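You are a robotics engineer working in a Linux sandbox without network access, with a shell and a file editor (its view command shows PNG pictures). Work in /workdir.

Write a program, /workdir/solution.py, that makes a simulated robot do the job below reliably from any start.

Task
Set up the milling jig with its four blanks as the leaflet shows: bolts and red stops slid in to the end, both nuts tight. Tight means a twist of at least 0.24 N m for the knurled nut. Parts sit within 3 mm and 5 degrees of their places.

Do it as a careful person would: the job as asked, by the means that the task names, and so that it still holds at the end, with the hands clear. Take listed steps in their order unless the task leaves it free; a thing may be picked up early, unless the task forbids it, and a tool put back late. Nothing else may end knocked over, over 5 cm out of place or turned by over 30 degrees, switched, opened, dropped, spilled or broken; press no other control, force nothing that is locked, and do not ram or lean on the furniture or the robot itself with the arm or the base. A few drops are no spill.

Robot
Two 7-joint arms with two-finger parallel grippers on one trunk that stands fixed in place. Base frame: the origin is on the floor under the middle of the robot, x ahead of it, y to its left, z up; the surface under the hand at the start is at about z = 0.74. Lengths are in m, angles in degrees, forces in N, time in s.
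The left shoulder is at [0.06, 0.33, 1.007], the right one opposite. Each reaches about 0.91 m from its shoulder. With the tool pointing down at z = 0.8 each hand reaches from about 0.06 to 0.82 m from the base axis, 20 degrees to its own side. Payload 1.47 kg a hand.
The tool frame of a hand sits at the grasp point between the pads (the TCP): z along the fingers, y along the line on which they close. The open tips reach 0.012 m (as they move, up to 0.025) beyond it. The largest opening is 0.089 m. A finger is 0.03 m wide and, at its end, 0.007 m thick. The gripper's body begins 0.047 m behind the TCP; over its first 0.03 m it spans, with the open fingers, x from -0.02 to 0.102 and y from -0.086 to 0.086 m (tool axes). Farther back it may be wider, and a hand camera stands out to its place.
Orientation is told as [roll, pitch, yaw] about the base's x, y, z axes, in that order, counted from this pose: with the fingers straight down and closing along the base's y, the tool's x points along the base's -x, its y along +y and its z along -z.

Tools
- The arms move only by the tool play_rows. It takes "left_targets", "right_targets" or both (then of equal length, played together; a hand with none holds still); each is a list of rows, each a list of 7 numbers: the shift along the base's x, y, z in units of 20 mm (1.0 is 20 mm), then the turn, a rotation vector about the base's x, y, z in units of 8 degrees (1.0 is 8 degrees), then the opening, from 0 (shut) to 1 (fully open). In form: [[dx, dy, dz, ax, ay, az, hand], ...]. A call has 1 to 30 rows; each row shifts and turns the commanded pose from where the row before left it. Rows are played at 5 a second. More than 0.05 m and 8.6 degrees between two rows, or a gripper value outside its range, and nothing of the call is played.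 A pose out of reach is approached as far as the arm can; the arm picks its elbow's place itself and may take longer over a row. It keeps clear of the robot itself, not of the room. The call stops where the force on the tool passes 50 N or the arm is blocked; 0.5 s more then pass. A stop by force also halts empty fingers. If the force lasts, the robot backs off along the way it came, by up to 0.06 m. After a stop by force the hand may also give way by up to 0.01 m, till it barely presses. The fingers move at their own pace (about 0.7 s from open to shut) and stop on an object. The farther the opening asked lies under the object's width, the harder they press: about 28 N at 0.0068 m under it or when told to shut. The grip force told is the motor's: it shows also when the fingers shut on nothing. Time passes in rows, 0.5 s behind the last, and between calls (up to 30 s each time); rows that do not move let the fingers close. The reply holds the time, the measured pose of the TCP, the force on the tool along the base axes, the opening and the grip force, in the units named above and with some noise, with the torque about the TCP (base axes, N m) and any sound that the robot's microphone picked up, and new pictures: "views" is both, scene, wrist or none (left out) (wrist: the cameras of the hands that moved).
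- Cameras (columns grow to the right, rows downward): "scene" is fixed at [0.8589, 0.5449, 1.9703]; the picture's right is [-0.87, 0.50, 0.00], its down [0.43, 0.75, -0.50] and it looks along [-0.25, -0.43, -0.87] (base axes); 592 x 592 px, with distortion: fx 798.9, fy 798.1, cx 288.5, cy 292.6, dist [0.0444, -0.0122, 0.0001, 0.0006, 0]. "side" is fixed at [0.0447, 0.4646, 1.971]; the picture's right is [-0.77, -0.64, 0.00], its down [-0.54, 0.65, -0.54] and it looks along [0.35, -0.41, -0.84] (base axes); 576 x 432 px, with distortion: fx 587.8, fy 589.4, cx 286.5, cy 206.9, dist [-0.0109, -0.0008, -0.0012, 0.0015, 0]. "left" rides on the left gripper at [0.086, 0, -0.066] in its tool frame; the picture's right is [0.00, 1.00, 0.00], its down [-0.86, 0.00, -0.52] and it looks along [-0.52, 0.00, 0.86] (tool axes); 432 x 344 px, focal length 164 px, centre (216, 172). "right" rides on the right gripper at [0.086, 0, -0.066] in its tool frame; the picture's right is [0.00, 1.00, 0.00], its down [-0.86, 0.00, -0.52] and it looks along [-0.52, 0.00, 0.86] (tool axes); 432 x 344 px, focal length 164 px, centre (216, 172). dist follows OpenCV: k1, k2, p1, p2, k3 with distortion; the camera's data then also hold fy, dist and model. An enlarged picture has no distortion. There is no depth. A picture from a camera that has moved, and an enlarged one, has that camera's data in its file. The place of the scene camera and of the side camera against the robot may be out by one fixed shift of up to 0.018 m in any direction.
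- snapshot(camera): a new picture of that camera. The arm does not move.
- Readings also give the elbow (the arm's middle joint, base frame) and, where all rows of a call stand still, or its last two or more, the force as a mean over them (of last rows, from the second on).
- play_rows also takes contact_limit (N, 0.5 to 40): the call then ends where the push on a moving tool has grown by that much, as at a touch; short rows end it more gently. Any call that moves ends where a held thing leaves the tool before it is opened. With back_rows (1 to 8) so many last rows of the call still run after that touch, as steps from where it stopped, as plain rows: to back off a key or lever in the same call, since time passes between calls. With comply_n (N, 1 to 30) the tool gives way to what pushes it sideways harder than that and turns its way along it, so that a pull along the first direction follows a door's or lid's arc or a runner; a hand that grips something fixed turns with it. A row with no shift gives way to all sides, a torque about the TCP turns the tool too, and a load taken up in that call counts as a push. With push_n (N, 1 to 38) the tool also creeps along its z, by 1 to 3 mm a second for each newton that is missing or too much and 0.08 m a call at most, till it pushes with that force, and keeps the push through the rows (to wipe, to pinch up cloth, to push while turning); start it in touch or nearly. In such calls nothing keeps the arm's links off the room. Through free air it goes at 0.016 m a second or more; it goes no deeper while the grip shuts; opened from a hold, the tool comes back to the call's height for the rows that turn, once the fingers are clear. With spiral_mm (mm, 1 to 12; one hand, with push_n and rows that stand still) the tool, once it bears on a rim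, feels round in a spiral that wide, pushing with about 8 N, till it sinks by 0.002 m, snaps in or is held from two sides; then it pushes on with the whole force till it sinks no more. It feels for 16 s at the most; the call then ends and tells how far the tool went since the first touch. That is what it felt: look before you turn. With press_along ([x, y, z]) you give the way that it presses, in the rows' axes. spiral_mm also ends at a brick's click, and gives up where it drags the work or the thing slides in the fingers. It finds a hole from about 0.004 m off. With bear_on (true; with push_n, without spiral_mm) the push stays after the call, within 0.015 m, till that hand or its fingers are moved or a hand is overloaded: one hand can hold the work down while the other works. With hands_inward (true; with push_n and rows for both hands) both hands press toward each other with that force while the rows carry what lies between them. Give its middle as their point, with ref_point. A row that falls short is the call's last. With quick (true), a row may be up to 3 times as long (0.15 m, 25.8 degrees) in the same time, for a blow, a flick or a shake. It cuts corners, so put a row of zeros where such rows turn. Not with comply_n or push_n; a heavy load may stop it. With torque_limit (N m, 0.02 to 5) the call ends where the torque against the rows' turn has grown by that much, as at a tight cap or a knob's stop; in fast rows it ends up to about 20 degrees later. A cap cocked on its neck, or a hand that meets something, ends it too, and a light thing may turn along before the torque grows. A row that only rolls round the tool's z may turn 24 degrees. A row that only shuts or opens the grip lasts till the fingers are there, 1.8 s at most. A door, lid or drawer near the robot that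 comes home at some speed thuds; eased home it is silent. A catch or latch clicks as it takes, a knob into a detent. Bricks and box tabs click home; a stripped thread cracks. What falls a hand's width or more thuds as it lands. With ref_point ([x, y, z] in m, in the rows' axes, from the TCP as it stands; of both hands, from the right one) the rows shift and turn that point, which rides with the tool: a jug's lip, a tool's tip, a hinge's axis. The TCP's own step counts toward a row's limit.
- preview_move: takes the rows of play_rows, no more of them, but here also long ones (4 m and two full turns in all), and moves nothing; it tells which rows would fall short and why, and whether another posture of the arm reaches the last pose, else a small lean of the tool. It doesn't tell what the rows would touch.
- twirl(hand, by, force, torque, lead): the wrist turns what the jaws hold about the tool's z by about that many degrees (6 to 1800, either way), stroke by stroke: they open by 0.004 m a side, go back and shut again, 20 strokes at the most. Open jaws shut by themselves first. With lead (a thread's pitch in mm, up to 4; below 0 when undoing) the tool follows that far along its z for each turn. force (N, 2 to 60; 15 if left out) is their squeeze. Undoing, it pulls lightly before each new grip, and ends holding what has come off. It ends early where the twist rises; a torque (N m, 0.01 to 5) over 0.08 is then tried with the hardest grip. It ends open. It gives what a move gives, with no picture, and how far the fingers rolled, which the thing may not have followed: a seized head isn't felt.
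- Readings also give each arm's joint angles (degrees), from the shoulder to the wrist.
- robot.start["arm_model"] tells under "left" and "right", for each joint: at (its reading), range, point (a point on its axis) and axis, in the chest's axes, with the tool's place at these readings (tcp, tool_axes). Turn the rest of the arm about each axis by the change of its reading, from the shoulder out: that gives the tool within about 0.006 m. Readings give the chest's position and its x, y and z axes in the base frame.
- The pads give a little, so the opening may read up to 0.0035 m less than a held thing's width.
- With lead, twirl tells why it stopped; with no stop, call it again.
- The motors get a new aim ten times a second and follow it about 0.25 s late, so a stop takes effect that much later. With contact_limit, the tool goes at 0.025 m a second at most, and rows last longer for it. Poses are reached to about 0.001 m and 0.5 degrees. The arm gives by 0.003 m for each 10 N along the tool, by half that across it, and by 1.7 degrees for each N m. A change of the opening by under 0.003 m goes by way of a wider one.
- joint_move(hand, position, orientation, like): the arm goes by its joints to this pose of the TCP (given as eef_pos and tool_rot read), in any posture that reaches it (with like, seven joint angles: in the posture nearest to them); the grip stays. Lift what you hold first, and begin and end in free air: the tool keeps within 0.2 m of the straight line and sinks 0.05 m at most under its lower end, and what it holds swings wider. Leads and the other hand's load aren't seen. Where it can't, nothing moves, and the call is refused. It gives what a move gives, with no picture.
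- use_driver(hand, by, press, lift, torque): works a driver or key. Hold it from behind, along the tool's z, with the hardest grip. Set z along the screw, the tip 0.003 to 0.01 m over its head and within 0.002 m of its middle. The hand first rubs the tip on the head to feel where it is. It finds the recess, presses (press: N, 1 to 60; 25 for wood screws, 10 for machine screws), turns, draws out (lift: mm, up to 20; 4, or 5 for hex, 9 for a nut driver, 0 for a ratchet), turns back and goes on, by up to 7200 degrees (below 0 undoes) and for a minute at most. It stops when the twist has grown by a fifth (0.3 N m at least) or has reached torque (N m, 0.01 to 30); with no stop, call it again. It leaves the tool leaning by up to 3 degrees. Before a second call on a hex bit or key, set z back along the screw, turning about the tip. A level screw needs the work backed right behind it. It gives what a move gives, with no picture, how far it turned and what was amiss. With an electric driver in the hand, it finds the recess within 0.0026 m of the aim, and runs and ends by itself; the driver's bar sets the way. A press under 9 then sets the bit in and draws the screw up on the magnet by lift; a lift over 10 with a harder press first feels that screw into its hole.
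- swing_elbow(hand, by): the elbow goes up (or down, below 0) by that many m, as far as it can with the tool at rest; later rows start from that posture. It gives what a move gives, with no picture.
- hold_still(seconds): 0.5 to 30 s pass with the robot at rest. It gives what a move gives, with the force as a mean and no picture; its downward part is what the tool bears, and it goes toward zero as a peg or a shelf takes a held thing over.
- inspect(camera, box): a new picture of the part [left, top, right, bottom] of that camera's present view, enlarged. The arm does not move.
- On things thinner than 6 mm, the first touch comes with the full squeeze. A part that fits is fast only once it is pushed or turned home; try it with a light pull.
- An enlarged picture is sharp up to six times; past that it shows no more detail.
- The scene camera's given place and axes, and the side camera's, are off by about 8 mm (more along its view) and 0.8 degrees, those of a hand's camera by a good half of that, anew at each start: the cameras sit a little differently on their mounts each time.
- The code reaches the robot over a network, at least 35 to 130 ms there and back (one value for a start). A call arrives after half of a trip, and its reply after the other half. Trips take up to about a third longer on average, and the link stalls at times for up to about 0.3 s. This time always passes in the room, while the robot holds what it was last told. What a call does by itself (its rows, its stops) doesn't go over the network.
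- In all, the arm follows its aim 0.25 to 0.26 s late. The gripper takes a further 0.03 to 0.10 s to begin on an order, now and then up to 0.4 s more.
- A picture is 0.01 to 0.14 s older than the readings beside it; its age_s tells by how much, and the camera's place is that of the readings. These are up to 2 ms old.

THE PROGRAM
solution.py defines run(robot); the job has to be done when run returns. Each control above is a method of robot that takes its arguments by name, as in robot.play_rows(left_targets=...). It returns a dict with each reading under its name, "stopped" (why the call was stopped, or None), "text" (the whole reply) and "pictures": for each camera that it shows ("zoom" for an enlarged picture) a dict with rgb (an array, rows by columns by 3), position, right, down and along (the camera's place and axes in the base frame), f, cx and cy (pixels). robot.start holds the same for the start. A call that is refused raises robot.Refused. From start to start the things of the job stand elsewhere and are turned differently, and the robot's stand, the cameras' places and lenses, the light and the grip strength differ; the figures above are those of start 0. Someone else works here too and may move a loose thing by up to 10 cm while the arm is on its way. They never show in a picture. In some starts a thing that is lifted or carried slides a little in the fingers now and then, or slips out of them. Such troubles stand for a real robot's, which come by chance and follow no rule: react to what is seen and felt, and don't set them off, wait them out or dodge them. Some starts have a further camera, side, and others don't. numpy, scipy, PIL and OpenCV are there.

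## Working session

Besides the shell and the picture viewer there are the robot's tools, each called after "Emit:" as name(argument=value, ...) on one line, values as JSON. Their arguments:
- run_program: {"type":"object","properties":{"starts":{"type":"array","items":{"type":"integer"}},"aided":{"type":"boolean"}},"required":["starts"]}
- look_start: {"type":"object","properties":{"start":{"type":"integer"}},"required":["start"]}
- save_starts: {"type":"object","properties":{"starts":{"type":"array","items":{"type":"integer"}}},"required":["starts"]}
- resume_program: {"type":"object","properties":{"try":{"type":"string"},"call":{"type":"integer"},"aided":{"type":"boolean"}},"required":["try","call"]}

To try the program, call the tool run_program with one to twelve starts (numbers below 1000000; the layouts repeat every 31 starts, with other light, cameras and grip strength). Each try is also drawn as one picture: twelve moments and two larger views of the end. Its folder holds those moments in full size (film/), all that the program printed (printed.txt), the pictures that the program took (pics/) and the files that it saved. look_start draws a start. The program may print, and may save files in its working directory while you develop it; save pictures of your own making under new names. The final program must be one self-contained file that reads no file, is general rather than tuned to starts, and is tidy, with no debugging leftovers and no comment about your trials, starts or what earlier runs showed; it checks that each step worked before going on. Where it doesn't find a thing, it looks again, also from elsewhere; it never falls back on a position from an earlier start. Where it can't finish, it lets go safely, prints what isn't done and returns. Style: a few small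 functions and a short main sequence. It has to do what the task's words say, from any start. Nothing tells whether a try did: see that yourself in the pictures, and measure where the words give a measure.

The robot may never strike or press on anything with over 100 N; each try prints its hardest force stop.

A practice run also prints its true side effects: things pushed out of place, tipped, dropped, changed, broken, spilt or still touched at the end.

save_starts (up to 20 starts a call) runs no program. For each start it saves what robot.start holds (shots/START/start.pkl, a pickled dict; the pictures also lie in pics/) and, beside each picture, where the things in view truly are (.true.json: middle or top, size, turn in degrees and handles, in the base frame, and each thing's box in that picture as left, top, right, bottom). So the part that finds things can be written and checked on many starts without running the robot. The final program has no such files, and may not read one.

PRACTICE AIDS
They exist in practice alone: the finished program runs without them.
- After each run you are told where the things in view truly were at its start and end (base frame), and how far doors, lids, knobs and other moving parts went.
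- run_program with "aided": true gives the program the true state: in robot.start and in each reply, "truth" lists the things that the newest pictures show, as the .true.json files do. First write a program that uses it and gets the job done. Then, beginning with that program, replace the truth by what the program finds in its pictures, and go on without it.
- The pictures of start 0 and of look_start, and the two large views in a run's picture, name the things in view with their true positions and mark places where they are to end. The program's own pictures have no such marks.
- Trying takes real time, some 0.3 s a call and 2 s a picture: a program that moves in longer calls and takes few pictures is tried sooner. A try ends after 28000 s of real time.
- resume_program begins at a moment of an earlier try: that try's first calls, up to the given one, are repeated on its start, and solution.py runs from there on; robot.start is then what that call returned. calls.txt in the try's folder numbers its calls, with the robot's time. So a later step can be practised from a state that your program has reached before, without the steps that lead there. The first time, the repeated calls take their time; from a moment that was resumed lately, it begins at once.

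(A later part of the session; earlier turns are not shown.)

```bash
cd /workdir && wc -l src/*.py && ls runs | tail -20
```

```text
  267 src/a_shapes.py
  259 src/b_vision.py
  192 src/c_arm.py
   90 src/d_bench.py
  214 src/e_plan.py
  263 src/f_act.py
  141 src/g_main.py
 1426 total
005_start1
006_start7
007_start0
007_start3
008_start0
009_start0
010_start0
011_start1
012_start1
013_start1
014_start1
015_start1
016_start1
017_start1
018_start2
018_start3
019_start4
019_start5
019_start6
019_start7
```

```bash
cd /workdir && cat src/a_shapes.py src/b_vision.py
```

```text
"""Set up the milling jig: bolts, stops, pin, liners, blanks, clamps, washers and nuts.

Everything is found with the two hand cameras, by fitting the edges of known shapes.
Poses are 4 x 4 matrices, lengths are in m and angles in degrees.
"""
from copy import copy
from dataclasses import dataclass
from functools import cache, cached_property
from itertools import product

import cv2
import numpy as np
from numpy.linalg import inv, norm
from scipy.ndimage import map_coordinates, maximum_filter
from scipy.spatial import KDTree
from scipy.spatial.transform import Rotation

TABLE = 0.74
UP = np.array([0.0, 0.0, 1.0])
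DOWN = np.diag([-1.0, 1.0, -1.0, 1.0])


# ---------------------------------------------------------------- poses

def at(x=0.0, y=0.0, z=0.0, yaw=0.0, pitch=0.0, roll=0.0):
    pose = np.eye(4)
    pose[:3, :3] = Rotation.from_euler("xyz", [roll, pitch, yaw], degrees=True).as_matrix()
    pose[:3, 3] = x, y, z
    return pose


def angles(pose):
    """Yaw, pitch and roll."""
    return Rotation.from_matrix(pose[:3, :3]).as_euler("xyz", degrees=True)[::-1]


def apply(pose, points):
    return np.asarray(points) @ pose[:3, :3].T + pose[:3, 3]


def twisted(pose, twist):
    """The pose after a small shift and turn (radians) along the base axes, about its own origin."""
    result = pose.copy()
    result[:3, :3] = Rotation.from_rotvec(twist[3:]).as_matrix() @ pose[:3, :3]
    result[:3, 3] += twist[:3]
    return result


def twist_between(a, b):
    return np.r_[(b - a)[:3, 3], Rotation.from_matrix(b[:3, :3] @ a[:3, :3].T).as_rotvec()]


def apart(a, b):
    """Distance between two poses, seen from above."""
    return norm(a[:2, 3] - b[:2, 3])


def tilt(pose):
    """Angle between a pose's z and the vertical."""
    return np.degrees(np.arccos(np.clip(pose[2, 2], -1, 1)))


def wrapped(angle):
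    return (angle + 180) % 360 - 180


def ramp(value, low, high):
    return np.clip((value - low) / (high - low), 0, 1)


# ---------------------------------------------------------------- shapes

def segment(a, b):
    """Rows of point and direction along a straight edge."""
    a, b = np.array(a, float), np.array(b, float)
    count = int(np.clip(norm(b - a) / 0.0015, 3, 60))
    points = a + np.outer((np.arange(count) + 0.5) / count, b - a)
    return np.hstack([points, np.tile((b - a) / norm(b - a), (count, 1))])


def circle(radius, z, x=0.0, y=0.0):
    """Rows of point and direction along a level circle."""
    turn = np.linspace(0, 2 * np.pi, int(np.clip(radius * 4000, 24, 72)), endpoint=False)
    c, s, zero = np.cos(turn), np.sin(turn), 0 * turn
    return np.c_[x + radius * c, y + radius * s, z + zero, -s, c, zero]


def spaced(low, high, step):
    return np.linspace(low, high, int(np.ceil((high - low) / step)) + 1)


class Box:
    def __init__(self, x, y, z):
        self.low, self.high = np.array([x, y, z], float).T

    @cached_property
    def wire(self):
        corners = list(product(*zip(self.low, self.high)))
        return np.vstack([segment(corners[i], corners[i | bit])
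                          for i in range(8) for bit in (1, 2, 4) if not i & bit])

    def edges(self, eye):
        return self.wire

    def crossing(self, points, rays, inset):
        ends = np.stack([(self.low + inset - points) / rays, (self.high - inset - points) / rays])
        return ends.min(0).max(1), ends.max(0).min(1)

    def skin(self, step):
        grid = np.array(list(product(*(spaced(a, b, step) for a, b in zip(self.low, self.high)))))
        return grid[((grid == self.low) | (grid == self.high)).any(1)]


class Cylinder:
    def __init__(self, radius, z):
        self.radius, self.z = radius, np.array(z, float)
        self.rims = [circle(radius, height) for height in z]

    def edges(self, eye):
        half = np.arccos(min(1.0, self.radius / (norm(eye[:2]) + 1e-9)))
        turns = np.arctan2(eye[1], eye[0]) + np.array([-half, half])
        sides = self.radius * np.c_[np.cos(turns), np.sin(turns)]
        return np.vstack(self.rims + [segment([*xy, self.z[0]], [*xy, self.z[1]]) for xy in sides])

    def crossing(self, points, rays, inset):
        a, b = (rays[:, :2] ** 2).sum(1), (points[:, :2] * rays[:, :2]).sum(1)
        c = (points[:, :2] ** 2).sum(1) - (self.radius - inset) ** 2
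        root = np.sqrt(np.maximum(b * b - a * c, 0))
        ends = ((self.z + [inset, -inset])[:, None] - points[:, 2]) / rays[:, 2]
        return np.maximum((-b - root) / a, ends.min(0)), np.minimum((root - b) / a, ends.max(0))

    def skin(self, step):
        rings = [(self.radius, z) for z in spaced(*self.z, step)]
        rings += product(spaced(0, self.radius, step)[:-1], self.z)
        return np.array([(r * np.cos(t), r * np.sin(t), z) for r, z in rings
                         for t in spaced(0, 2 * np.pi, step / max(r, 1e-6))])


def hidden(solids, points, eye, inset):
    """Which points the solids hide from the eye."""
    result = np.zeros(len(points), bool)
    for solid in solids:
        enter, leave = solid.crossing(points, eye - points + 1e-9, inset)
        result |= np.minimum(leave, 1) > np.maximum(enter, 0) + 1e-9
    return result


@dataclass(eq=False)
class Shape:
    name: str
    colour: str
    solids: list
    marks: list = ()        # further edges: bores and chamfers
    period: int = 0         # it looks the same after this turn about z; 0 if it is round
    count: int = 0
    level: float = 0.0      # the height at which its colour shows best from above
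    grip: tuple = ()        # x and z of the fingertips when it is held
    widths: tuple = ()      # its width there: along y, then along x
    spacing: float = 0.006  # of the points that stand for its skin

    def edges(self, eye):
        """The edges that can be seen from a point of the shape's own frame."""
        edges = np.vstack([solid.edges(eye) for solid in self.solids] + list(self.marks))
        return edges[~hidden(self.solids, edges[:, :3], eye, 0.0002)]

    @cached_property
    def skin(self):
        return np.vstack([solid.skin(self.spacing) for solid in self.solids])

    @cached_property
    def height(self):
        return self.skin[:, 2].max()


@dataclass(eq=False)
class Thing:
    shape: Shape
    pose: np.ndarray

    @property
    def skin(self):
        return apply(self.pose, self.shape.skin)

    @property
    def middle(self):
        return apply(self.pose, UP * self.shape.height / 2)

    def hides(self, points, eye, margin):
        back = inv(self.pose)
        return hidden(self.shape.solids, apply(back, points), apply(back, eye), -margin)

    def covers(self, other):
        return self.hides([other.middle - UP], other.middle + UP, 0.005)[0]


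def both(half):
    return -half, half


BOLT = Shape("bolt", "metal",
             [Box(both(0.0137), both(0.0097), (0.0003, 0.0092)), Cylinder(0.0055, (0.009, 0.0215)),
              Cylinder(0.005, (0.0215, 0.062)), Cylinder(0.0047, (0.062, 0.099))],
             [circle(0.004, 0.1)], period=180, count=2, level=0.009, grip=(0, 0.034), widths=(0.01,))
STOP = Shape("stop", "red",
             [Box(both(0.0222), both(0.0097), (0.0003, 0.008)),
              Box((-0.0065, 0.0222), both(0.0054), (0.008, 0.0197)),
              Box((-0.0222, -0.0065), both(0.0054), (0.008, 0.0397))],
             period=360, count=2, level=0.02, grip=(-0.0143, 0.024), widths=(0.0114, 0.016))
PIN = Shape("pin", "yellow", [Cylinder(0.0079, (0.0008, 0.049))], [circle(0.0068, 0.05)],
            count=1, level=0.04, grip=(0, 0.027), widths=(0.016,))
LINER = Shape("liner", "bronze", [Cylinder(0.0219, (0.0008, 0.033))],
              [circle(0.0208, 0.034), circle(0.0185, 0.034), circle(0.01735, 0.0328)],
              count=4, level=0.03, grip=(0, 0.0225), widths=(0.044,))
BLANK = Shape("blank", "metal", [Cylinder(0.0169, (0.0008, 0.05)), Cylinder(0.0289, (0.0505, 0.061))],
              [circle(0.028, 0.062), circle(0.0109, 0.062), circle(0.01, 0.061)],
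              count=4, level=0.06, grip=(0, 0.044), widths=(0.058,))
CLAMP = Shape("clamp", "blue", [Box(both(0.0358), both(0.0128), (0.0002, 0.0139))], [circle(0.0058, 0.014)],
              period=180, count=2, level=0.012, grip=(0, 0.003), widths=(0.026, 0.072))
WASHER = Shape("washer", "metal", [Cylinder(0.0124, (0.0004, 0.0075))],
               [circle(0.0119, 0.008), circle(0.0058, 0.008)],
               count=2, level=0.008, grip=(0, 0.001), widths=(0.025,))
NUT = Shape("nut", "metal", [Cylinder(0.009, (0.0005, 0.0095)), Cylinder(0.0182, (0.0095, 0.0193))],
            [circle(0.0173, 0.02), circle(0.0061, 0.02)],
            count=2, level=0.018, grip=(0, 0.007), widths=(0.036,))
BOLT_END = Shape("bolt", "metal", [Cylinder(0.0047, (-0.016, -0.001))], [circle(0.004, 0)])
PARTS = BOLT, STOP, PIN, LINER, BLANK, CLAMP, WASHER, NUT

# The jig's frame: on the table under the middle of the row of bores, x along the slots.
APRON, PLATE, MOUTH = 0.02, 0.04, -0.06
BORES, SLOTS, PIN_HOLE = (-0.135, -0.045, 0.045, 0.135), (0.09, -0.09), -0.04


def plate_edges():
    corners = [(MOUTH, -0.185)]
    for y in sorted(SLOTS):
        corners += [(MOUTH, y - 0.00635), (0.0142, y - 0.00635), (0.0142, y + 0.00635), (MOUTH, y + 0.00635)]
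    corners += [(MOUTH, 0.185), (0.045, 0.185), (0.045, -0.185), corners[0]]
    return ([segment((*a, PLATE), (*b, PLATE)) for a, b in zip(corners, corners[1:])]
            + [circle(0.02224, PLATE, 0, y) for y in BORES] + [circle(0.0081, PLATE, PIN_HOLE)])


JIG = Shape("jig", "metal", [Box((-0.1, 0.045), both(0.186), (0, APRON)),
                             Box((MOUTH, 0.045), both(0.185), (APRON, PLATE))], level=0.035)
JIG_TOP = Shape("jig", "metal", [], plate_edges(), period=360)
LEAFLET = Shape("leaflet", "metal", [Box((0, 0.003), both(0.215), (0, 0.302))], period=360, spacing=0.014)
BIN = Shape("bin", "yellow", [Box(both(0.117), both(0.071), (0, 0.127))], period=180, level=0.06, spacing=0.012)


def tip_depth(opening):
    """How far the fingertips reach beyond the TCP; they swing on links."""
    return 0.0252 - 0.0547 + np.sqrt(0.0547 ** 2 - (opening / 2 - 0.009) ** 2)


def finger(opening):
    """Boxes around the finger on the tool's +y side."""
    y, tip = opening / 2, tip_depth(opening)
    return [Box(both(0.015), (y, y + 0.007), (tip - 0.018, tip)),
            Box(both(0.015), (y, y + 0.012), (tip - 0.04, tip - 0.018)),
            Box(both(0.016), (y, y + 0.02), (tip - 0.056, tip - 0.04)),
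            Box(both(0.012), (y, max(0.056, y + 0.042)), (-0.08, tip - 0.056))]


LENS = at(0.0865, 0, -0.0668, yaw=90) @ at(roll=-31.13)     # a hand's camera in its tool frame
PALM = Box(both(0.021), (0, 0.05), (-0.08, -0.047))
HAND = [PALM, Box(both(0.034), (0, 0.056), (-0.14, -0.077)), Box(both(0.06), (0, 0.06), (-0.32, -0.14)),
        Box((-0.06, 0), (0, 0.025), (-0.14, -0.08)),
        Box((0.066, 0.106), (0, 0.022), (-0.1, -0.046)), Box((0, 0.09), (0, 0.015), (-0.15, -0.07))]


# ---------------------------------------------------------------- pictures

SLIDE = np.eye(6)[[0, 1]]
SLIDE_AND_TURN = np.eye(6)[[0, 1, 5]]
SHIFT_AND_TURN = np.eye(6)[[0, 1, 2, 5]]


class View:
    """A picture of a hand camera, with the hand's state at that moment."""

    def __init__(self, arm, picture, wide):
        self.arm, self.rgb, self.f = arm, picture["rgb"], picture["f"]
        self.centre = np.array([picture["cx"], picture["cy"]]) - 0.5
        self.told = np.eye(4)
        axes = np.c_[picture["right"], picture["down"], picture["along"]]
        self.told[:3] = np.c_[Rotation.from_matrix(axes).as_matrix(), picture["position"]]
        self.bias = (self.told @ inv(LENS))[:3, 3] - arm.read("eef_pos")
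        self.fingers = finger(arm.opening) + [PALM]
        smooth = cv2.GaussianBlur(self.rgb.astype(np.float32), (0, 0), 0.7)
        if wide:
            arm.wood = wood_colour(smooth, arm.wood)
        self.image = smooth / arm.wood
        self.fields = {}

    @property
    def pose(self):
        return self.arm.frame @ self.told @ self.arm.mount

    def project(self, points):
        """Pixels of points, and how they move (column, row) for each m along the base axes."""
        pose = self.pose
        local = (points - pose[:3, 3]) @ pose[:3, :3]
        depth = np.maximum(local[:, 2:], 1e-3)
        flat = local[:, :2] / depth
        slope = (pose[:3, :2].T - flat[:, :, None] * pose[:3, 2]) * (self.f / depth)[:, :, None]
        return flat * self.f + self.centre, slope

    def behind_fingers(self, points):
        to_tool = LENS @ inv(self.arm.frame @ self.told)
        local, eye = apply(to_tool, points), apply(to_tool, self.pose[:3, 3])
        local[:, 1] = abs(local[:, 1])
        return hidden(self.fingers, local, eye * [1, 0, 1], -0.0008)

    def edges(self, shape, pose, others=()):
        """A shape's edges in view: points, pixels, normals, and the pixels' slopes."""
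        eye = self.pose[:3, 3]
        edges = shape.edges(apply(inv(pose), eye))
        points = apply(pose, edges[:, :3])
        pixels, slope = self.project(points)
        along = np.einsum("nij,nj->ni", slope, edges[:, 3:] @ pose[:3, :3].T)
        normals = along[:, ::-1] * [1, -1] / (norm(along, axis=1)[:, None] + 1e-9)
        seen = ((pixels > 3) & (pixels < np.array(self.rgb.shape[1::-1]) - 4)).all(1)
        seen &= norm(along, axis=1) > 0.25 * norm(slope[:, 0], axis=1)
        seen &= ~self.behind_fingers(points)
        for other in others:
            if apart(other.pose, pose) < 0.3:
                seen &= ~other.hides(points, eye, 0.001)
        return points[seen], pixels[seen], normals[seen], slope[seen]

    def shows(self, thing, others):
        """Whether enough of a thing would be seen, and from near enough, to judge it."""
        eye = self.pose[:3, 3]
        if apart(self.pose, thing.pose) > 1.3 * (eye[2] - TABLE):
            return False
        whole = thing.shape.edges(apply(inv(thing.pose), eye))
        return len(self.edges(thing.shape, thing.pose, others)[0]) > 0.5 * len(whole)

    @cached_property
    def shade(self):
        return np.log(self.image + 0.3)

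    def field(self, blur):
        """Edge strength (0 to 1) and doubled edge angle at each pixel, as one complex number."""
        blur = round(max(blur, 0.5) * 2) / 2
        if blur not in self.fields:
            gx, gy = (cv2.Sobel(self.shade, -1, *order, scale=1 / 8) for order in ((1, 0), (0, 1)))
            strength = (gx * gx + gy * gy).sum(2) + 0.03 ** 2
            pair = np.dstack([(gx * gx - gy * gy).sum(2), 2 * (gx * gy).sum(2)]) / strength[..., None]
            pair = cv2.GaussianBlur(pair, (0, 0), blur)
            self.fields[blur] = pair[..., 0] + 1j * pair[..., 1]
        return self.fields[blur]

    def nearest_edges(self, pixels, normals, reach):
        """How far along each normal the picture has an edge, and whether it has one."""
        steps = np.arange(-reach - 1, reach + 1.1, 0.5)
        spots = pixels[:, None, None] + normals[:, None, None] * steps[:, None, None]
        spots = spots + (normals[:, ::-1] * [1, -1])[:, None, None] * np.array([-1, 0, 1])[:, None]
        where = spots[..., 1], spots[..., 0]
        profile = np.dstack([map_coordinates(self.shade[..., c], where, order=1, mode="nearest").mean(2)
                             for c in range(3)])
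        strength, steps = norm(profile[:, 2:] - profile[:, :-2], axis=2), steps[1:-1]
        a, b, c = strength[:, :-2], strength[:, 1:-1], strength[:, 2:]
        merit = np.where((b >= a) & (b >= c) & (b > 0.02), b ** 0.5 * np.exp(-(steps[1:-1] / reach) ** 2), 0)
        best = np.arange(len(pixels)), merit.argmax(1)
        fine = 0.25 * (a - c)[best] / np.minimum((a - 2 * b + c)[best], -1e-9)
        return steps[1:-1][best[1]] + np.clip(fine, -0.25, 0.25), merit[best] > 0

    @cached_property
    def colours(self):
        """For each colour, how much each pixel has it (0 to 1), times and beside the pixel's weight."""
        r, g, b = self.shade.transpose(2, 0, 1)
        warm, green, light = r - b, g - (r + b) / 2, self.image.mean(2)
        blue, red = ramp(-warm, 0.5, 0.65), ramp(-green, 0.1, 0.2) * ramp(warm, -0.3, -0.1)
        shares = {"blue": blue, "red": red, "yellow": ramp(green, 0.06, 0.14),
                  "bronze": ramp(warm, 0.06, 0.2) * (1 - red),
                  "metal": np.maximum(ramp(-warm, 0.12, 0.26), ramp(-light, -0.45, -0.3)) * (1 - blue) * (1 - red)}
        rows, columns = np.mgrid[:light.shape[0]:4, :light.shape[1]:4]
        rays = np.c_[(np.c_[columns.ravel(), rows.ravel()] - self.centre) / self.f, np.ones(rows.size)]
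        steep = ramp(-rays @ self.pose[2, :3] / norm(rays, axis=1), 0.4, 1) ** 3
        weight = (steep * ~self.behind_fingers(apply(self.pose, rays))).reshape(rows.shape)
        weight = cv2.resize(cv2.erode(weight, np.ones((3, 3))), light.shape[::-1])
        return {name: np.dstack([share * weight, weight]).astype(np.float32) for name, share in shares.items()}


def wood_colour(image, before):
    """The table's colour in a picture, or the earlier one where too little of the table shows."""
    pixels = image[:200:3, ::3].reshape(-1, 3)
    r, g, b = (pixels / (pixels.sum(1, keepdims=True) + 1)).T
    wood = (abs(r - b - 0.17) < 0.09) & (abs(g - (r + b) / 2) < 0.03) & (pixels.sum(1) > 90)
    return np.median(pixels[wood], axis=0) if wood.mean() > 0.1 else before


def robust_solve(slopes, misses, scale, damping):
    """Least squares in which misses well beyond the scale count less and less."""
    step = np.zeros(slopes.shape[1])
    for _ in range(8):
        weighted = slopes.T / (1 + ((misses - slopes @ step) / scale) ** 2)
        step = np.linalg.solve(weighted @ slopes + np.diag(damping), weighted @ misses)
    return step


def edge_misses(view, shape, pose, reach, others=()):
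    """Points of a shape's edges, how their pixels move across the edge, and the pixels they miss it by."""
    points, pixels, normals, slope = view.edges(shape, pose, others)
    misses, found = view.nearest_edges(pixels, normals, reach)
    return points[found], np.einsum("ni,nij->nj", normals, slope)[found], misses[found]


def twist_slopes(points, gradients, centre):
    return np.hstack([gradients, np.cross(points - centre, gradients)])


def refine(views, shape, pose, freedom, others=(), reaches=(5, 3, 2, 2)):
    """Move a pose within the given twists till the shape's edges lie on those of the pictures."""
    for reach in reaches:
        points, gradients, misses = (np.concatenate(column) for column in
                                     zip(*(edge_misses(view, shape, pose, reach, others) for view in views)))
        slopes = twist_slopes(points, gradients, pose[:3, 3]) @ freedom.T
        damping = 100 + 1e5 * (freedom[:, :3] ** 2).sum(1)
        pose = twisted(pose, robust_solve(slopes, misses, reach / 4, damping) @ freedom)
    return pose


def agreement(views, shape, pose, shifts, blur, others=()):
    """For each shift of the pose: how well the pictures' edges agree with the shape's (0 to 1)."""
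    total, count = np.zeros(len(shifts)), 0
    for view in views:
        points, pixels, normals, slope = view.edges(shape, pose, others)
        if len(points) == 0:
            continue
        field = view.field(blur * view.f / norm(pose[:3, 3] - view.told[:3, 3]))
        columns, rows = np.rint(pixels[:, :, None] + slope @ shifts.T).astype(int).transpose(1, 0, 2)
        values = field[rows.clip(0, field.shape[0] - 1), columns.clip(0, field.shape[1] - 1)]
        total += (((normals[:, 0] - 1j * normals[:, 1]) ** 2) @ values).real
        count += len(points)
    return total / (count + 20)


def quality(views, shape, pose, others=()):
    return agreement(views, shape, pose, np.zeros((1, 3)), 0, others)[0]


def search(views, shape, poses, axes, span, step, others=()):
    """The best few of these poses, each shifted by up to the span along the two axes."""
    grid = np.array(list(product(spaced(-span, span, step), repeat=2))) @ axes
    scores = np.array([agreement(views, shape, pose, grid, step / 2, others) for pose in poses])
    return [at(*grid[scores[i].argmax()]) @ poses[i] for i in np.argsort(-scores.max(1))[:3]]


def locate(views, shape, guess, span, turns=(0,), others=(), step=0.001):
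    """The pose of a thing that rests near the guess, and the quality of that fit."""
    poses = [twisted(guess, np.radians([0, 0, 0, 0, 0, turn])) for turn in turns]
    freedom = SLIDE_AND_TURN if shape.period or tilt(guess) > 20 else SLIDE
    fits = [refine(views, shape, pose, freedom, others)
            for pose in search(views, shape, poses, SLIDE[:, :3], span, step, others)]
    return max(((pose, quality(views, shape, pose, others)) for pose in fits), key=lambda fit: fit[1])


def spot_jig(view, guess, turns):
    """The jig's pose as one picture shows it, and the quality of that fit."""
    pose = locate([view], JIG_TOP, guess, 0.03, turns, step=0.004)[0]
    pose = refine([view], JIG_TOP, pose, SHIFT_AND_TURN, reaches=(8, 5, 3, 2))
    return pose, quality([view], JIG_TOP, pose)


def calibrate(arm, views, jig):
    """Find how the camera sits on its mount, and how the arm's own frame lies to the jig."""
    def correct(sightings, scale):
        slopes = []
        for view, points, gradients, _ in sightings:
            mount = twist_slopes(points, gradients, view.pose[:3, 3]) @ np.kron(np.eye(2), view.pose[:3, :3])
            slopes.append(-np.c_[mount, twist_slopes(points, gradients, jig[:3, 3])])
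        misses = np.concatenate([sighting[3] for sighting in sightings])
        step = robust_solve(np.vstack(slopes), misses, scale, ([1e5] * 3 + [1e4] * 3) * 2)
        arm.mount = arm.mount @ twisted(np.eye(4), step[:6])
        arm.frame = twisted(jig, step[6:]) @ inv(jig) @ arm.frame

    rough = []
    for view in views:
        pose, score = spot_jig(view, jig, (0,))
        points, pixels, normals, slope = view.edges(JIG_TOP, jig)
        misses = ((view.project(apply(pose @ inv(jig), points))[0] - pixels) * normals).sum(1)
        log2("   spot", (pose - jig)[:3, 3] * 1000, score)  # DBG
        if score > 0.5:
            rough.append((view, points, np.einsum("ni,nij->nj", normals, slope), misses))
    if rough:
        correct(rough, 5)
        for reach in (8, 6, 4, 3, 2, 2):
            correct([(view, *edge_misses(view, JIG_TOP, jig, reach)) for view in views], reach / 4)


# ---------------------------------------------------------------- the table seen from above

CELL, CORNER, CELLS = 0.002, np.array([0.15, -0.8]), (480, 800)


def layer(views, colour, z):
    """How much of a colour the pictures show at each cell of the level plane at this height."""
    total = 0
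    for view in views:
        camera = view.pose
        plane = np.c_[[0, CELL, 0], [CELL, 0, 0], np.r_[CORNER, z] - camera[:3, 3]]
        lens = np.array([[view.f, 0, view.centre[0]], [0, view.f, view.centre[1]], [0, 0, 1]])
        total = total + cv2.warpPerspective(view.colours[colour], lens @ camera[:3, :3].T @ plane, CELLS[::-1],
                                            flags=cv2.INTER_LINEAR | cv2.WARP_INVERSE_MAP)
    return total[..., 0] / (total[..., 1] + 0.01)


def stencil(points, rim):
    """A filter that answers 1 where a colour fills the outline of these points and no more."""
    half = int(abs(points[:, :2]).max() / CELL) + rim + 2
    inside = np.zeros((2 * half + 1,) * 2, np.uint8)
    inside[tuple(np.rint(points[:, :2] / CELL).astype(int).T + half)] = 1
    inside = cv2.morphologyEx(inside, cv2.MORPH_CLOSE, np.ones((5, 5), np.uint8))
    disc = cv2.getStructuringElement(cv2.MORPH_ELLIPSE, (2 * rim + 1,) * 2)
    around = cv2.dilate(inside, disc) - inside
    return (inside / inside.sum() - around / around.sum()).astype(np.float32)


def blobs(shares, points, turns, rim, count):
    """The places (x, y, turn, score) where the outline of these points best fits a layer."""
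    scores = np.array([cv2.filter2D(shares, -1, stencil(apply(at(yaw=turn), points), rim)) for turn in turns])
    best = scores.max(0)
    peaks = np.argwhere((best == maximum_filter(best, 11)) & (best > 0.1))
    peaks = peaks[np.argsort(-best[tuple(peaks.T)])[:count]]
    return [(*(CORNER + CELL * peak), turns[scores[:, peak[0], peak[1]].argmax()], best[tuple(peak)])
            for peak in peaks]
```

```bash
cd /workdir && cat src/c_arm.py src/d_bench.py
```

```text
# ---------------------------------------------------------------- arms

FULL_OPENING = 0.089
ROW_UNITS = np.array([0.02] * 3 + [np.radians(8)] * 3)


class Trouble(Exception):
    """A step went wrong; it may be tried again."""


def tool_at(x, y, z, yaw, lean=0.0):
    return at(x, y, z, yaw, lean) @ DOWN


def raised(pose, by):
    return at(z=by) @ pose


def aimed(point, yaw, lean, distance):
    """The tool pose from which the camera looks straight at a point."""
    pose = tool_at(0, 0, 0, yaw, lean)
    return at(*point - apply(pose @ LENS, [0, 0, distance])) @ pose


def eased(count):
    """Shares of a way after each of so many rows, gentle at both ends."""
    speed = np.minimum(1, np.minimum(np.arange(count) + 0.7, np.arange(count)[::-1] + 0.6) / 1.7)
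    return np.cumsum(speed) / speed.sum()


class Arm:
    def __init__(self, robot, name):
        self.robot, self.name, self.side = robot, name, 1 if name == "left" else -1
        self.reply = robot.start
        self.asked = self.opening
        self.mount, self.frame = np.eye(4), np.eye(4)       # corrections, found by calibrate
        self.bias = np.zeros(3)                             # of the camera's readings against the tool's
        self.wood = np.array([140, 115, 85], np.float32)    # the table's colour in its camera
        self.load, self.width = None, 0.0                   # the thing held, posed in the tool frame
        self.scatter, self.readings = np.zeros(6), 1        # from the pose read to the pose commanded
        self.home = tool_at(0.36, 0.56 * self.side, 1.02, 90 * self.side)

    def read(self, key):
        return np.array(self.reply[f"{self.name}_{key}"])

    @property
    def pose(self):
        return self.frame @ at(*self.read("eef_pos") + self.bias, *self.read("tool_rot")[::-1]) @ DOWN

    @property
    def aim(self):
        """The commanded pose; the tool comes to rest a little off it, differently each time."""
        return twisted(self.pose, self.scatter)

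    @property
    def opening(self):
        return float(self.read("opening"))

    @property
    def shoulder(self):
        return apply(self.frame, [0.06, 0.33 * self.side, 1.007])

    def bearing(self, pose):
        x, y = pose[:2, 3] - self.shoulder[:2]
        return np.degrees(np.arctan2(y, x))

    def winding(self, pose):
        """The hand's turn against the arm; the wrist's stops are near 0 and 360."""
        return (np.degrees(np.arctan2(-pose[0, 1], pose[1, 1])) - self.bearing(pose)) % 360

    def slack(self, pose):
        """How much farther the arm could stretch at this pose; below 0 if it doesn't get there."""
        if abs(self.winding(pose) - 180) > (172 if tilt(pose @ DOWN) < 8 else 75):
            return -1.0
        axis = pose[:3, 2]
        hub = pose[:3, 3] - 0.247 * axis - self.shoulder
        along = hub @ axis
        stretch = np.hypot(along, norm(hub - along * axis) - 0.076)
        return min(0.645 - stretch, stretch - 0.17)

    def way(self, start, end, wound):
        """The poses after each row of a straight move that keeps the wrist, wound so far, within its stops."""
        first, last = (np.r_[pose[:3, 3], angles(pose @ DOWN)] for pose in (start, end))
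        change = last - first
        change[3:] = wrapped(change[3:])
        if abs(change[3]) > 12 or apart(start, end) > 0.08:
            change[3] = self.winding(end) - wound + self.bearing(end) - self.bearing(start)
        count = 1
        while np.diff(eased(count), prepend=0).max() * max(norm(change[:3]) / 0.045, norm(change[3:]) / 8.3) > 1:
            count += 1
        return [at(*first + share * change) @ DOWN for share in eased(count)]

    def row(self, twist=(0,) * 6):
        step = (twist / ROW_UNITS).reshape(2, 3) @ self.frame[:3, :3]
        return step.ravel().tolist() + [min(1.0, self.asked / FULL_OPENING)]

    def rows(self, *poses):
        rows, last, wound = [], self.aim, 180 + self.side * self.read("joint angles")[6]
        for goal in poses:
            for pose in self.way(last, goal, wound + wrapped(self.winding(last) - wound)):
                rows.append(self.row(twist_between(last, pose)))
                last, wound = pose, wound + wrapped(self.winding(pose) - wound)
        return rows

    def call(self, control, **options):
        """Use a control of the robot; the answer is why it was stopped, or None."""
        try:
            self.reply = getattr(self.robot, control)(**options)
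        except self.robot.Refused as refusal:
            raise Trouble(f"the {self.name} arm refused: {refusal}") from None
        log_call(self, control, options)  # DBG
        self.scatter, self.readings = np.zeros(6), 1
        return self.reply["stopped"]

    def follow(self, aim, readings, rows, stopped):
        """Keep track of the commanded pose through these rows, as a running mean over the readings."""
        twists = (np.array(rows)[:, :6].reshape(-1, 2, 3) @ self.frame[:3, :3].T).reshape(-1, 6) * ROW_UNITS
        for twist in twists:
            aim = twisted(aim, twist)
        scatter, moved = twist_between(self.pose, aim) * [1, 1, 0, 1, 1, 1], twists.any()
        if stopped:
            scatter -= twists[-1] * (scatter @ twists[-1]) / (twists[-1] @ twists[-1] + 1e-12)
        log2("        scatter", (scatter * [1e3, 1e3, 1e3, 57, 57, 57]).round(1), readings)  # DBG
        if norm(scatter[:3]) < 0.004 and norm(scatter[3:]) < 0.025:
            self.scatter, self.readings = scatter * (1 - moved / (readings + 1)), min(7, readings + moved)

    def play(self, rows, **options):
        for first in range(0, len(rows), 30):
            aim, readings, batch = self.aim, self.readings, rows[first:first + 30]
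            stopped = self.call("play_rows", **{f"{self.name}_targets": batch}, **options)
            if "push_n" not in options:
                self.follow(aim, readings, batch, stopped)
            if self.load and self.opening < self.width - 0.006:
                name, self.load = self.load.shape.name, None
                raise Trouble(f"a {name} slipped out of the {self.name} hand")
            if stopped:
                return stopped

    def move(self, *poses):
        """Move through free air."""
        stopped = self.play(self.rows(*poses) + [self.row()])
        if stopped:
            raise Trouble(f"the {self.name} arm was stopped: {stopped}")

    def feel(self, shift, force):
        """Move slowly, and more so at both ends; the answer is whether the tool touched something."""
        count = int(norm(shift) / 0.0015) + 1
        marks = [mark for mark in range(count + 1) if mark <= 9 or mark >= count - 7 or mark % 20 == 0]
        rows = [self.row(np.r_[shift * step / count, 0, 0, 0]) for step in np.diff(marks)]
        return self.play(rows, contact_limit=force) is not None

    def way_to(self, pose):
        return (pose - self.aim)[:3, 3]

    def reach(self, pose):
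        for _ in range(3):
            if norm(self.way_to(pose)) < 0.004 and norm(pose - self.pose) < 0.03:
                return
            self.move(pose)
        raise Trouble(f"the {self.name} arm doesn't get to its place")

    def grip(self, opening):
        self.asked = opening
        self.play([self.row()])

    def regrip(self, shift):
        """Let the load stand by itself for a moment, grip it again and shift it."""
        self.asked = self.width + 0.005
        loose, self.asked = [self.row()] * 3, 0
        self.play(loose + [self.row(), self.row(np.r_[shift, 0, 0, 0])])

    def straighten_elbow(self):
        """Bring the elbow back over the line from shoulder to hand, with the hand where it is."""
        joints, pose = self.read("joint angles"), self.pose
        like = [-self.side * self.bearing(pose), joints[1] * np.cos(np.radians(joints[2])), 0, joints[3], 0,
                joints[5], self.side * (self.winding(pose) - 180)]
        self.call("joint_move", hand=self.name, position=self.read("eef_pos").tolist(),
                  orientation=self.read("tool_rot").tolist(), like=[float(angle) for angle in like])

    def look(self):
        return View(self, self.robot.snapshot(camera=self.name)["pictures"][self.name], wide=True)

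    def look_at(self, point, radius):
        """An enlarged picture of a ball around this point."""
        x, y, depth = apply(inv(self.pose @ LENS), point)
        size = np.array([216, 172])
        half = size * np.clip(163.5 * radius * norm([x, y, depth]) / depth ** 2 / 172, 1 / 6, 1)
        middle = np.clip(size + 163.5 * np.array([x, y]) / depth, half, 2 * size - half)
        box = [int(round(value)) for value in (*middle - half, *middle + half)]
        return View(self, self.robot.inspect(camera=self.name, box=box)["pictures"]["zoom"], wide=False)


# ---------------------------------------------------------------- what stands where

def find_jig(views):
    """The jig's pose, roughly, or None."""
    fits = [(None, 0.5)]
    for x, y, turn, _ in blobs(layer(views, JIG.colour, TABLE + JIG.level), JIG.skin, range(-20, 21, 5), 8, 3):
        guess = at(x, y, TABLE, turn)
        for view in sorted(views, key=lambda view: apart(view.pose, guess))[:2]:
            fits.append(spot_jig(view, guess, (-3, 0, 3)))
    log("jig", [(fit[0][:3, 3], fit[1]) for fit in fits[1:]])  # DBG
    pose = max(fits, key=lambda fit: fit[1])[0]
    return None if pose is None else raised(pose, TABLE - pose[2, 3])


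def find_furniture(views, jig):
    """The leaflet behind the jig, and the bin."""
    leaflet, score = locate(views, LEAFLET, jig @ at(0.2, pitch=30), 0.12, range(-24, 25, 2), step=0.006)
    log("leaflet", leaflet[:2, 3], angles(leaflet), score)  # DBG
    furniture = [Thing(LEAFLET, leaflet)]
    for x, y, turn, _ in blobs(layer(views, BIN.colour, TABLE + BIN.level), BIN.skin, [0], 8, 1):
        pose, score = locate(views, BIN, at(x, y, TABLE, turn), 0.08, range(-12, 13, 3), step=0.005)
        log("bin", x, y, pose[:2, 3], angles(pose)[0], score)  # DBG
        furniture.append(Thing(BIN, pose))
    return furniture


def sightings(views, shape, known):
    """Places where a part of this shape seems to stand, each with the weight of its evidence."""
    shares = layer(views, shape.colour, TABLE + shape.level)
    places = blobs(shares, shape.skin, range(0, 180, 15) if shape.period else [0], 3, shape.count + 6)
    for x, y, turn, _ in places:
        thing = Thing(shape, at(x, y, TABLE, turn))
        if any(other.covers(thing) for other in known):
            continue
        near = sorted((view for view in views if view.shows(thing, known)),
                      key=lambda view: apart(view.pose, thing.pose))[:3]
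        if near:
            turns = [a + b for a in range(0, shape.period, 180) for b in (-14, 0, 14)] or [0]
            thing.pose, score = locate(near, shape, thing.pose, 0.006, turns, known, step=0.002)
            log2("   seen", shape.name, thing.pose[:2, 3], angles(thing.pose)[0], score)  # DBG
            if score > 0.33:
                yield (score - 0.25) * len(shape.edges(UP)), thing


class Bench:
    """The arms, and all that is known of the table."""

    def __init__(self, robot):
        self.arms = [Arm(robot, "left"), Arm(robot, "right")]
        self.arm = self.arms[1]     # the one at work; the other waits at home
        self.jig, self.furniture, self.loose, self.mounted = None, [], [], []

    def imagined(self, loose, more=()):
        """The table with only these loose parts, and with more seats filled."""
        bench = copy(self)
        bench.loose, bench.mounted = list(loose), self.mounted + list(more)
        return bench

    def things(self, *but):
        return [thing for thing in [Thing(JIG, self.jig)] + self.furniture + self.loose + self.mounted
                if thing not in but]

    def missing(self, shape):
        return shape.count - sum(part.shape is shape for part in self.loose + self.mounted + [self.arm.load] if part)

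    def has_gone(self, part, views):
        others = self.things(part)
        views = [view for view in views if view.shows(part, others)]
        return bool(views) and locate(views, part.shape, part.pose, 0.004, others=others, step=0.002)[1] < 0.3

    def scan(self, views):
        """Bring the list of loose parts up to date with these pictures."""
        gone = [part for part in self.loose if self.has_gone(part, views)]
        log2("   gone", [(part.shape.name, part.pose[:2, 3]) for part in gone])  # DBG
        wanted = [shape for shape in PARTS if self.missing(shape) or any(part.shape is shape for part in gone)]
        seen = [sighting for shape in wanted for sighting in sightings(views, shape, self.things(*gone))]
        for _, thing in sorted(seen, key=lambda sighting: -sighting[0]):
            if any(other.covers(thing) or thing.covers(other) for other in self.things(*gone)):
                continue
            was = [part for part in gone if part.shape is thing.shape]
            if was:
                part = min(was, key=lambda part: apart(part.pose, thing.pose))
                log("   moved", part.shape.name, part.pose[:2, 3], thing.pose[:2, 3])  # DBG
                part.pose = thing.pose
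                gone.remove(part)
            elif self.missing(thing.shape):
                log("   found", thing.shape.name, thing.pose[:2, 3])  # DBG
                self.loose.append(thing)
```

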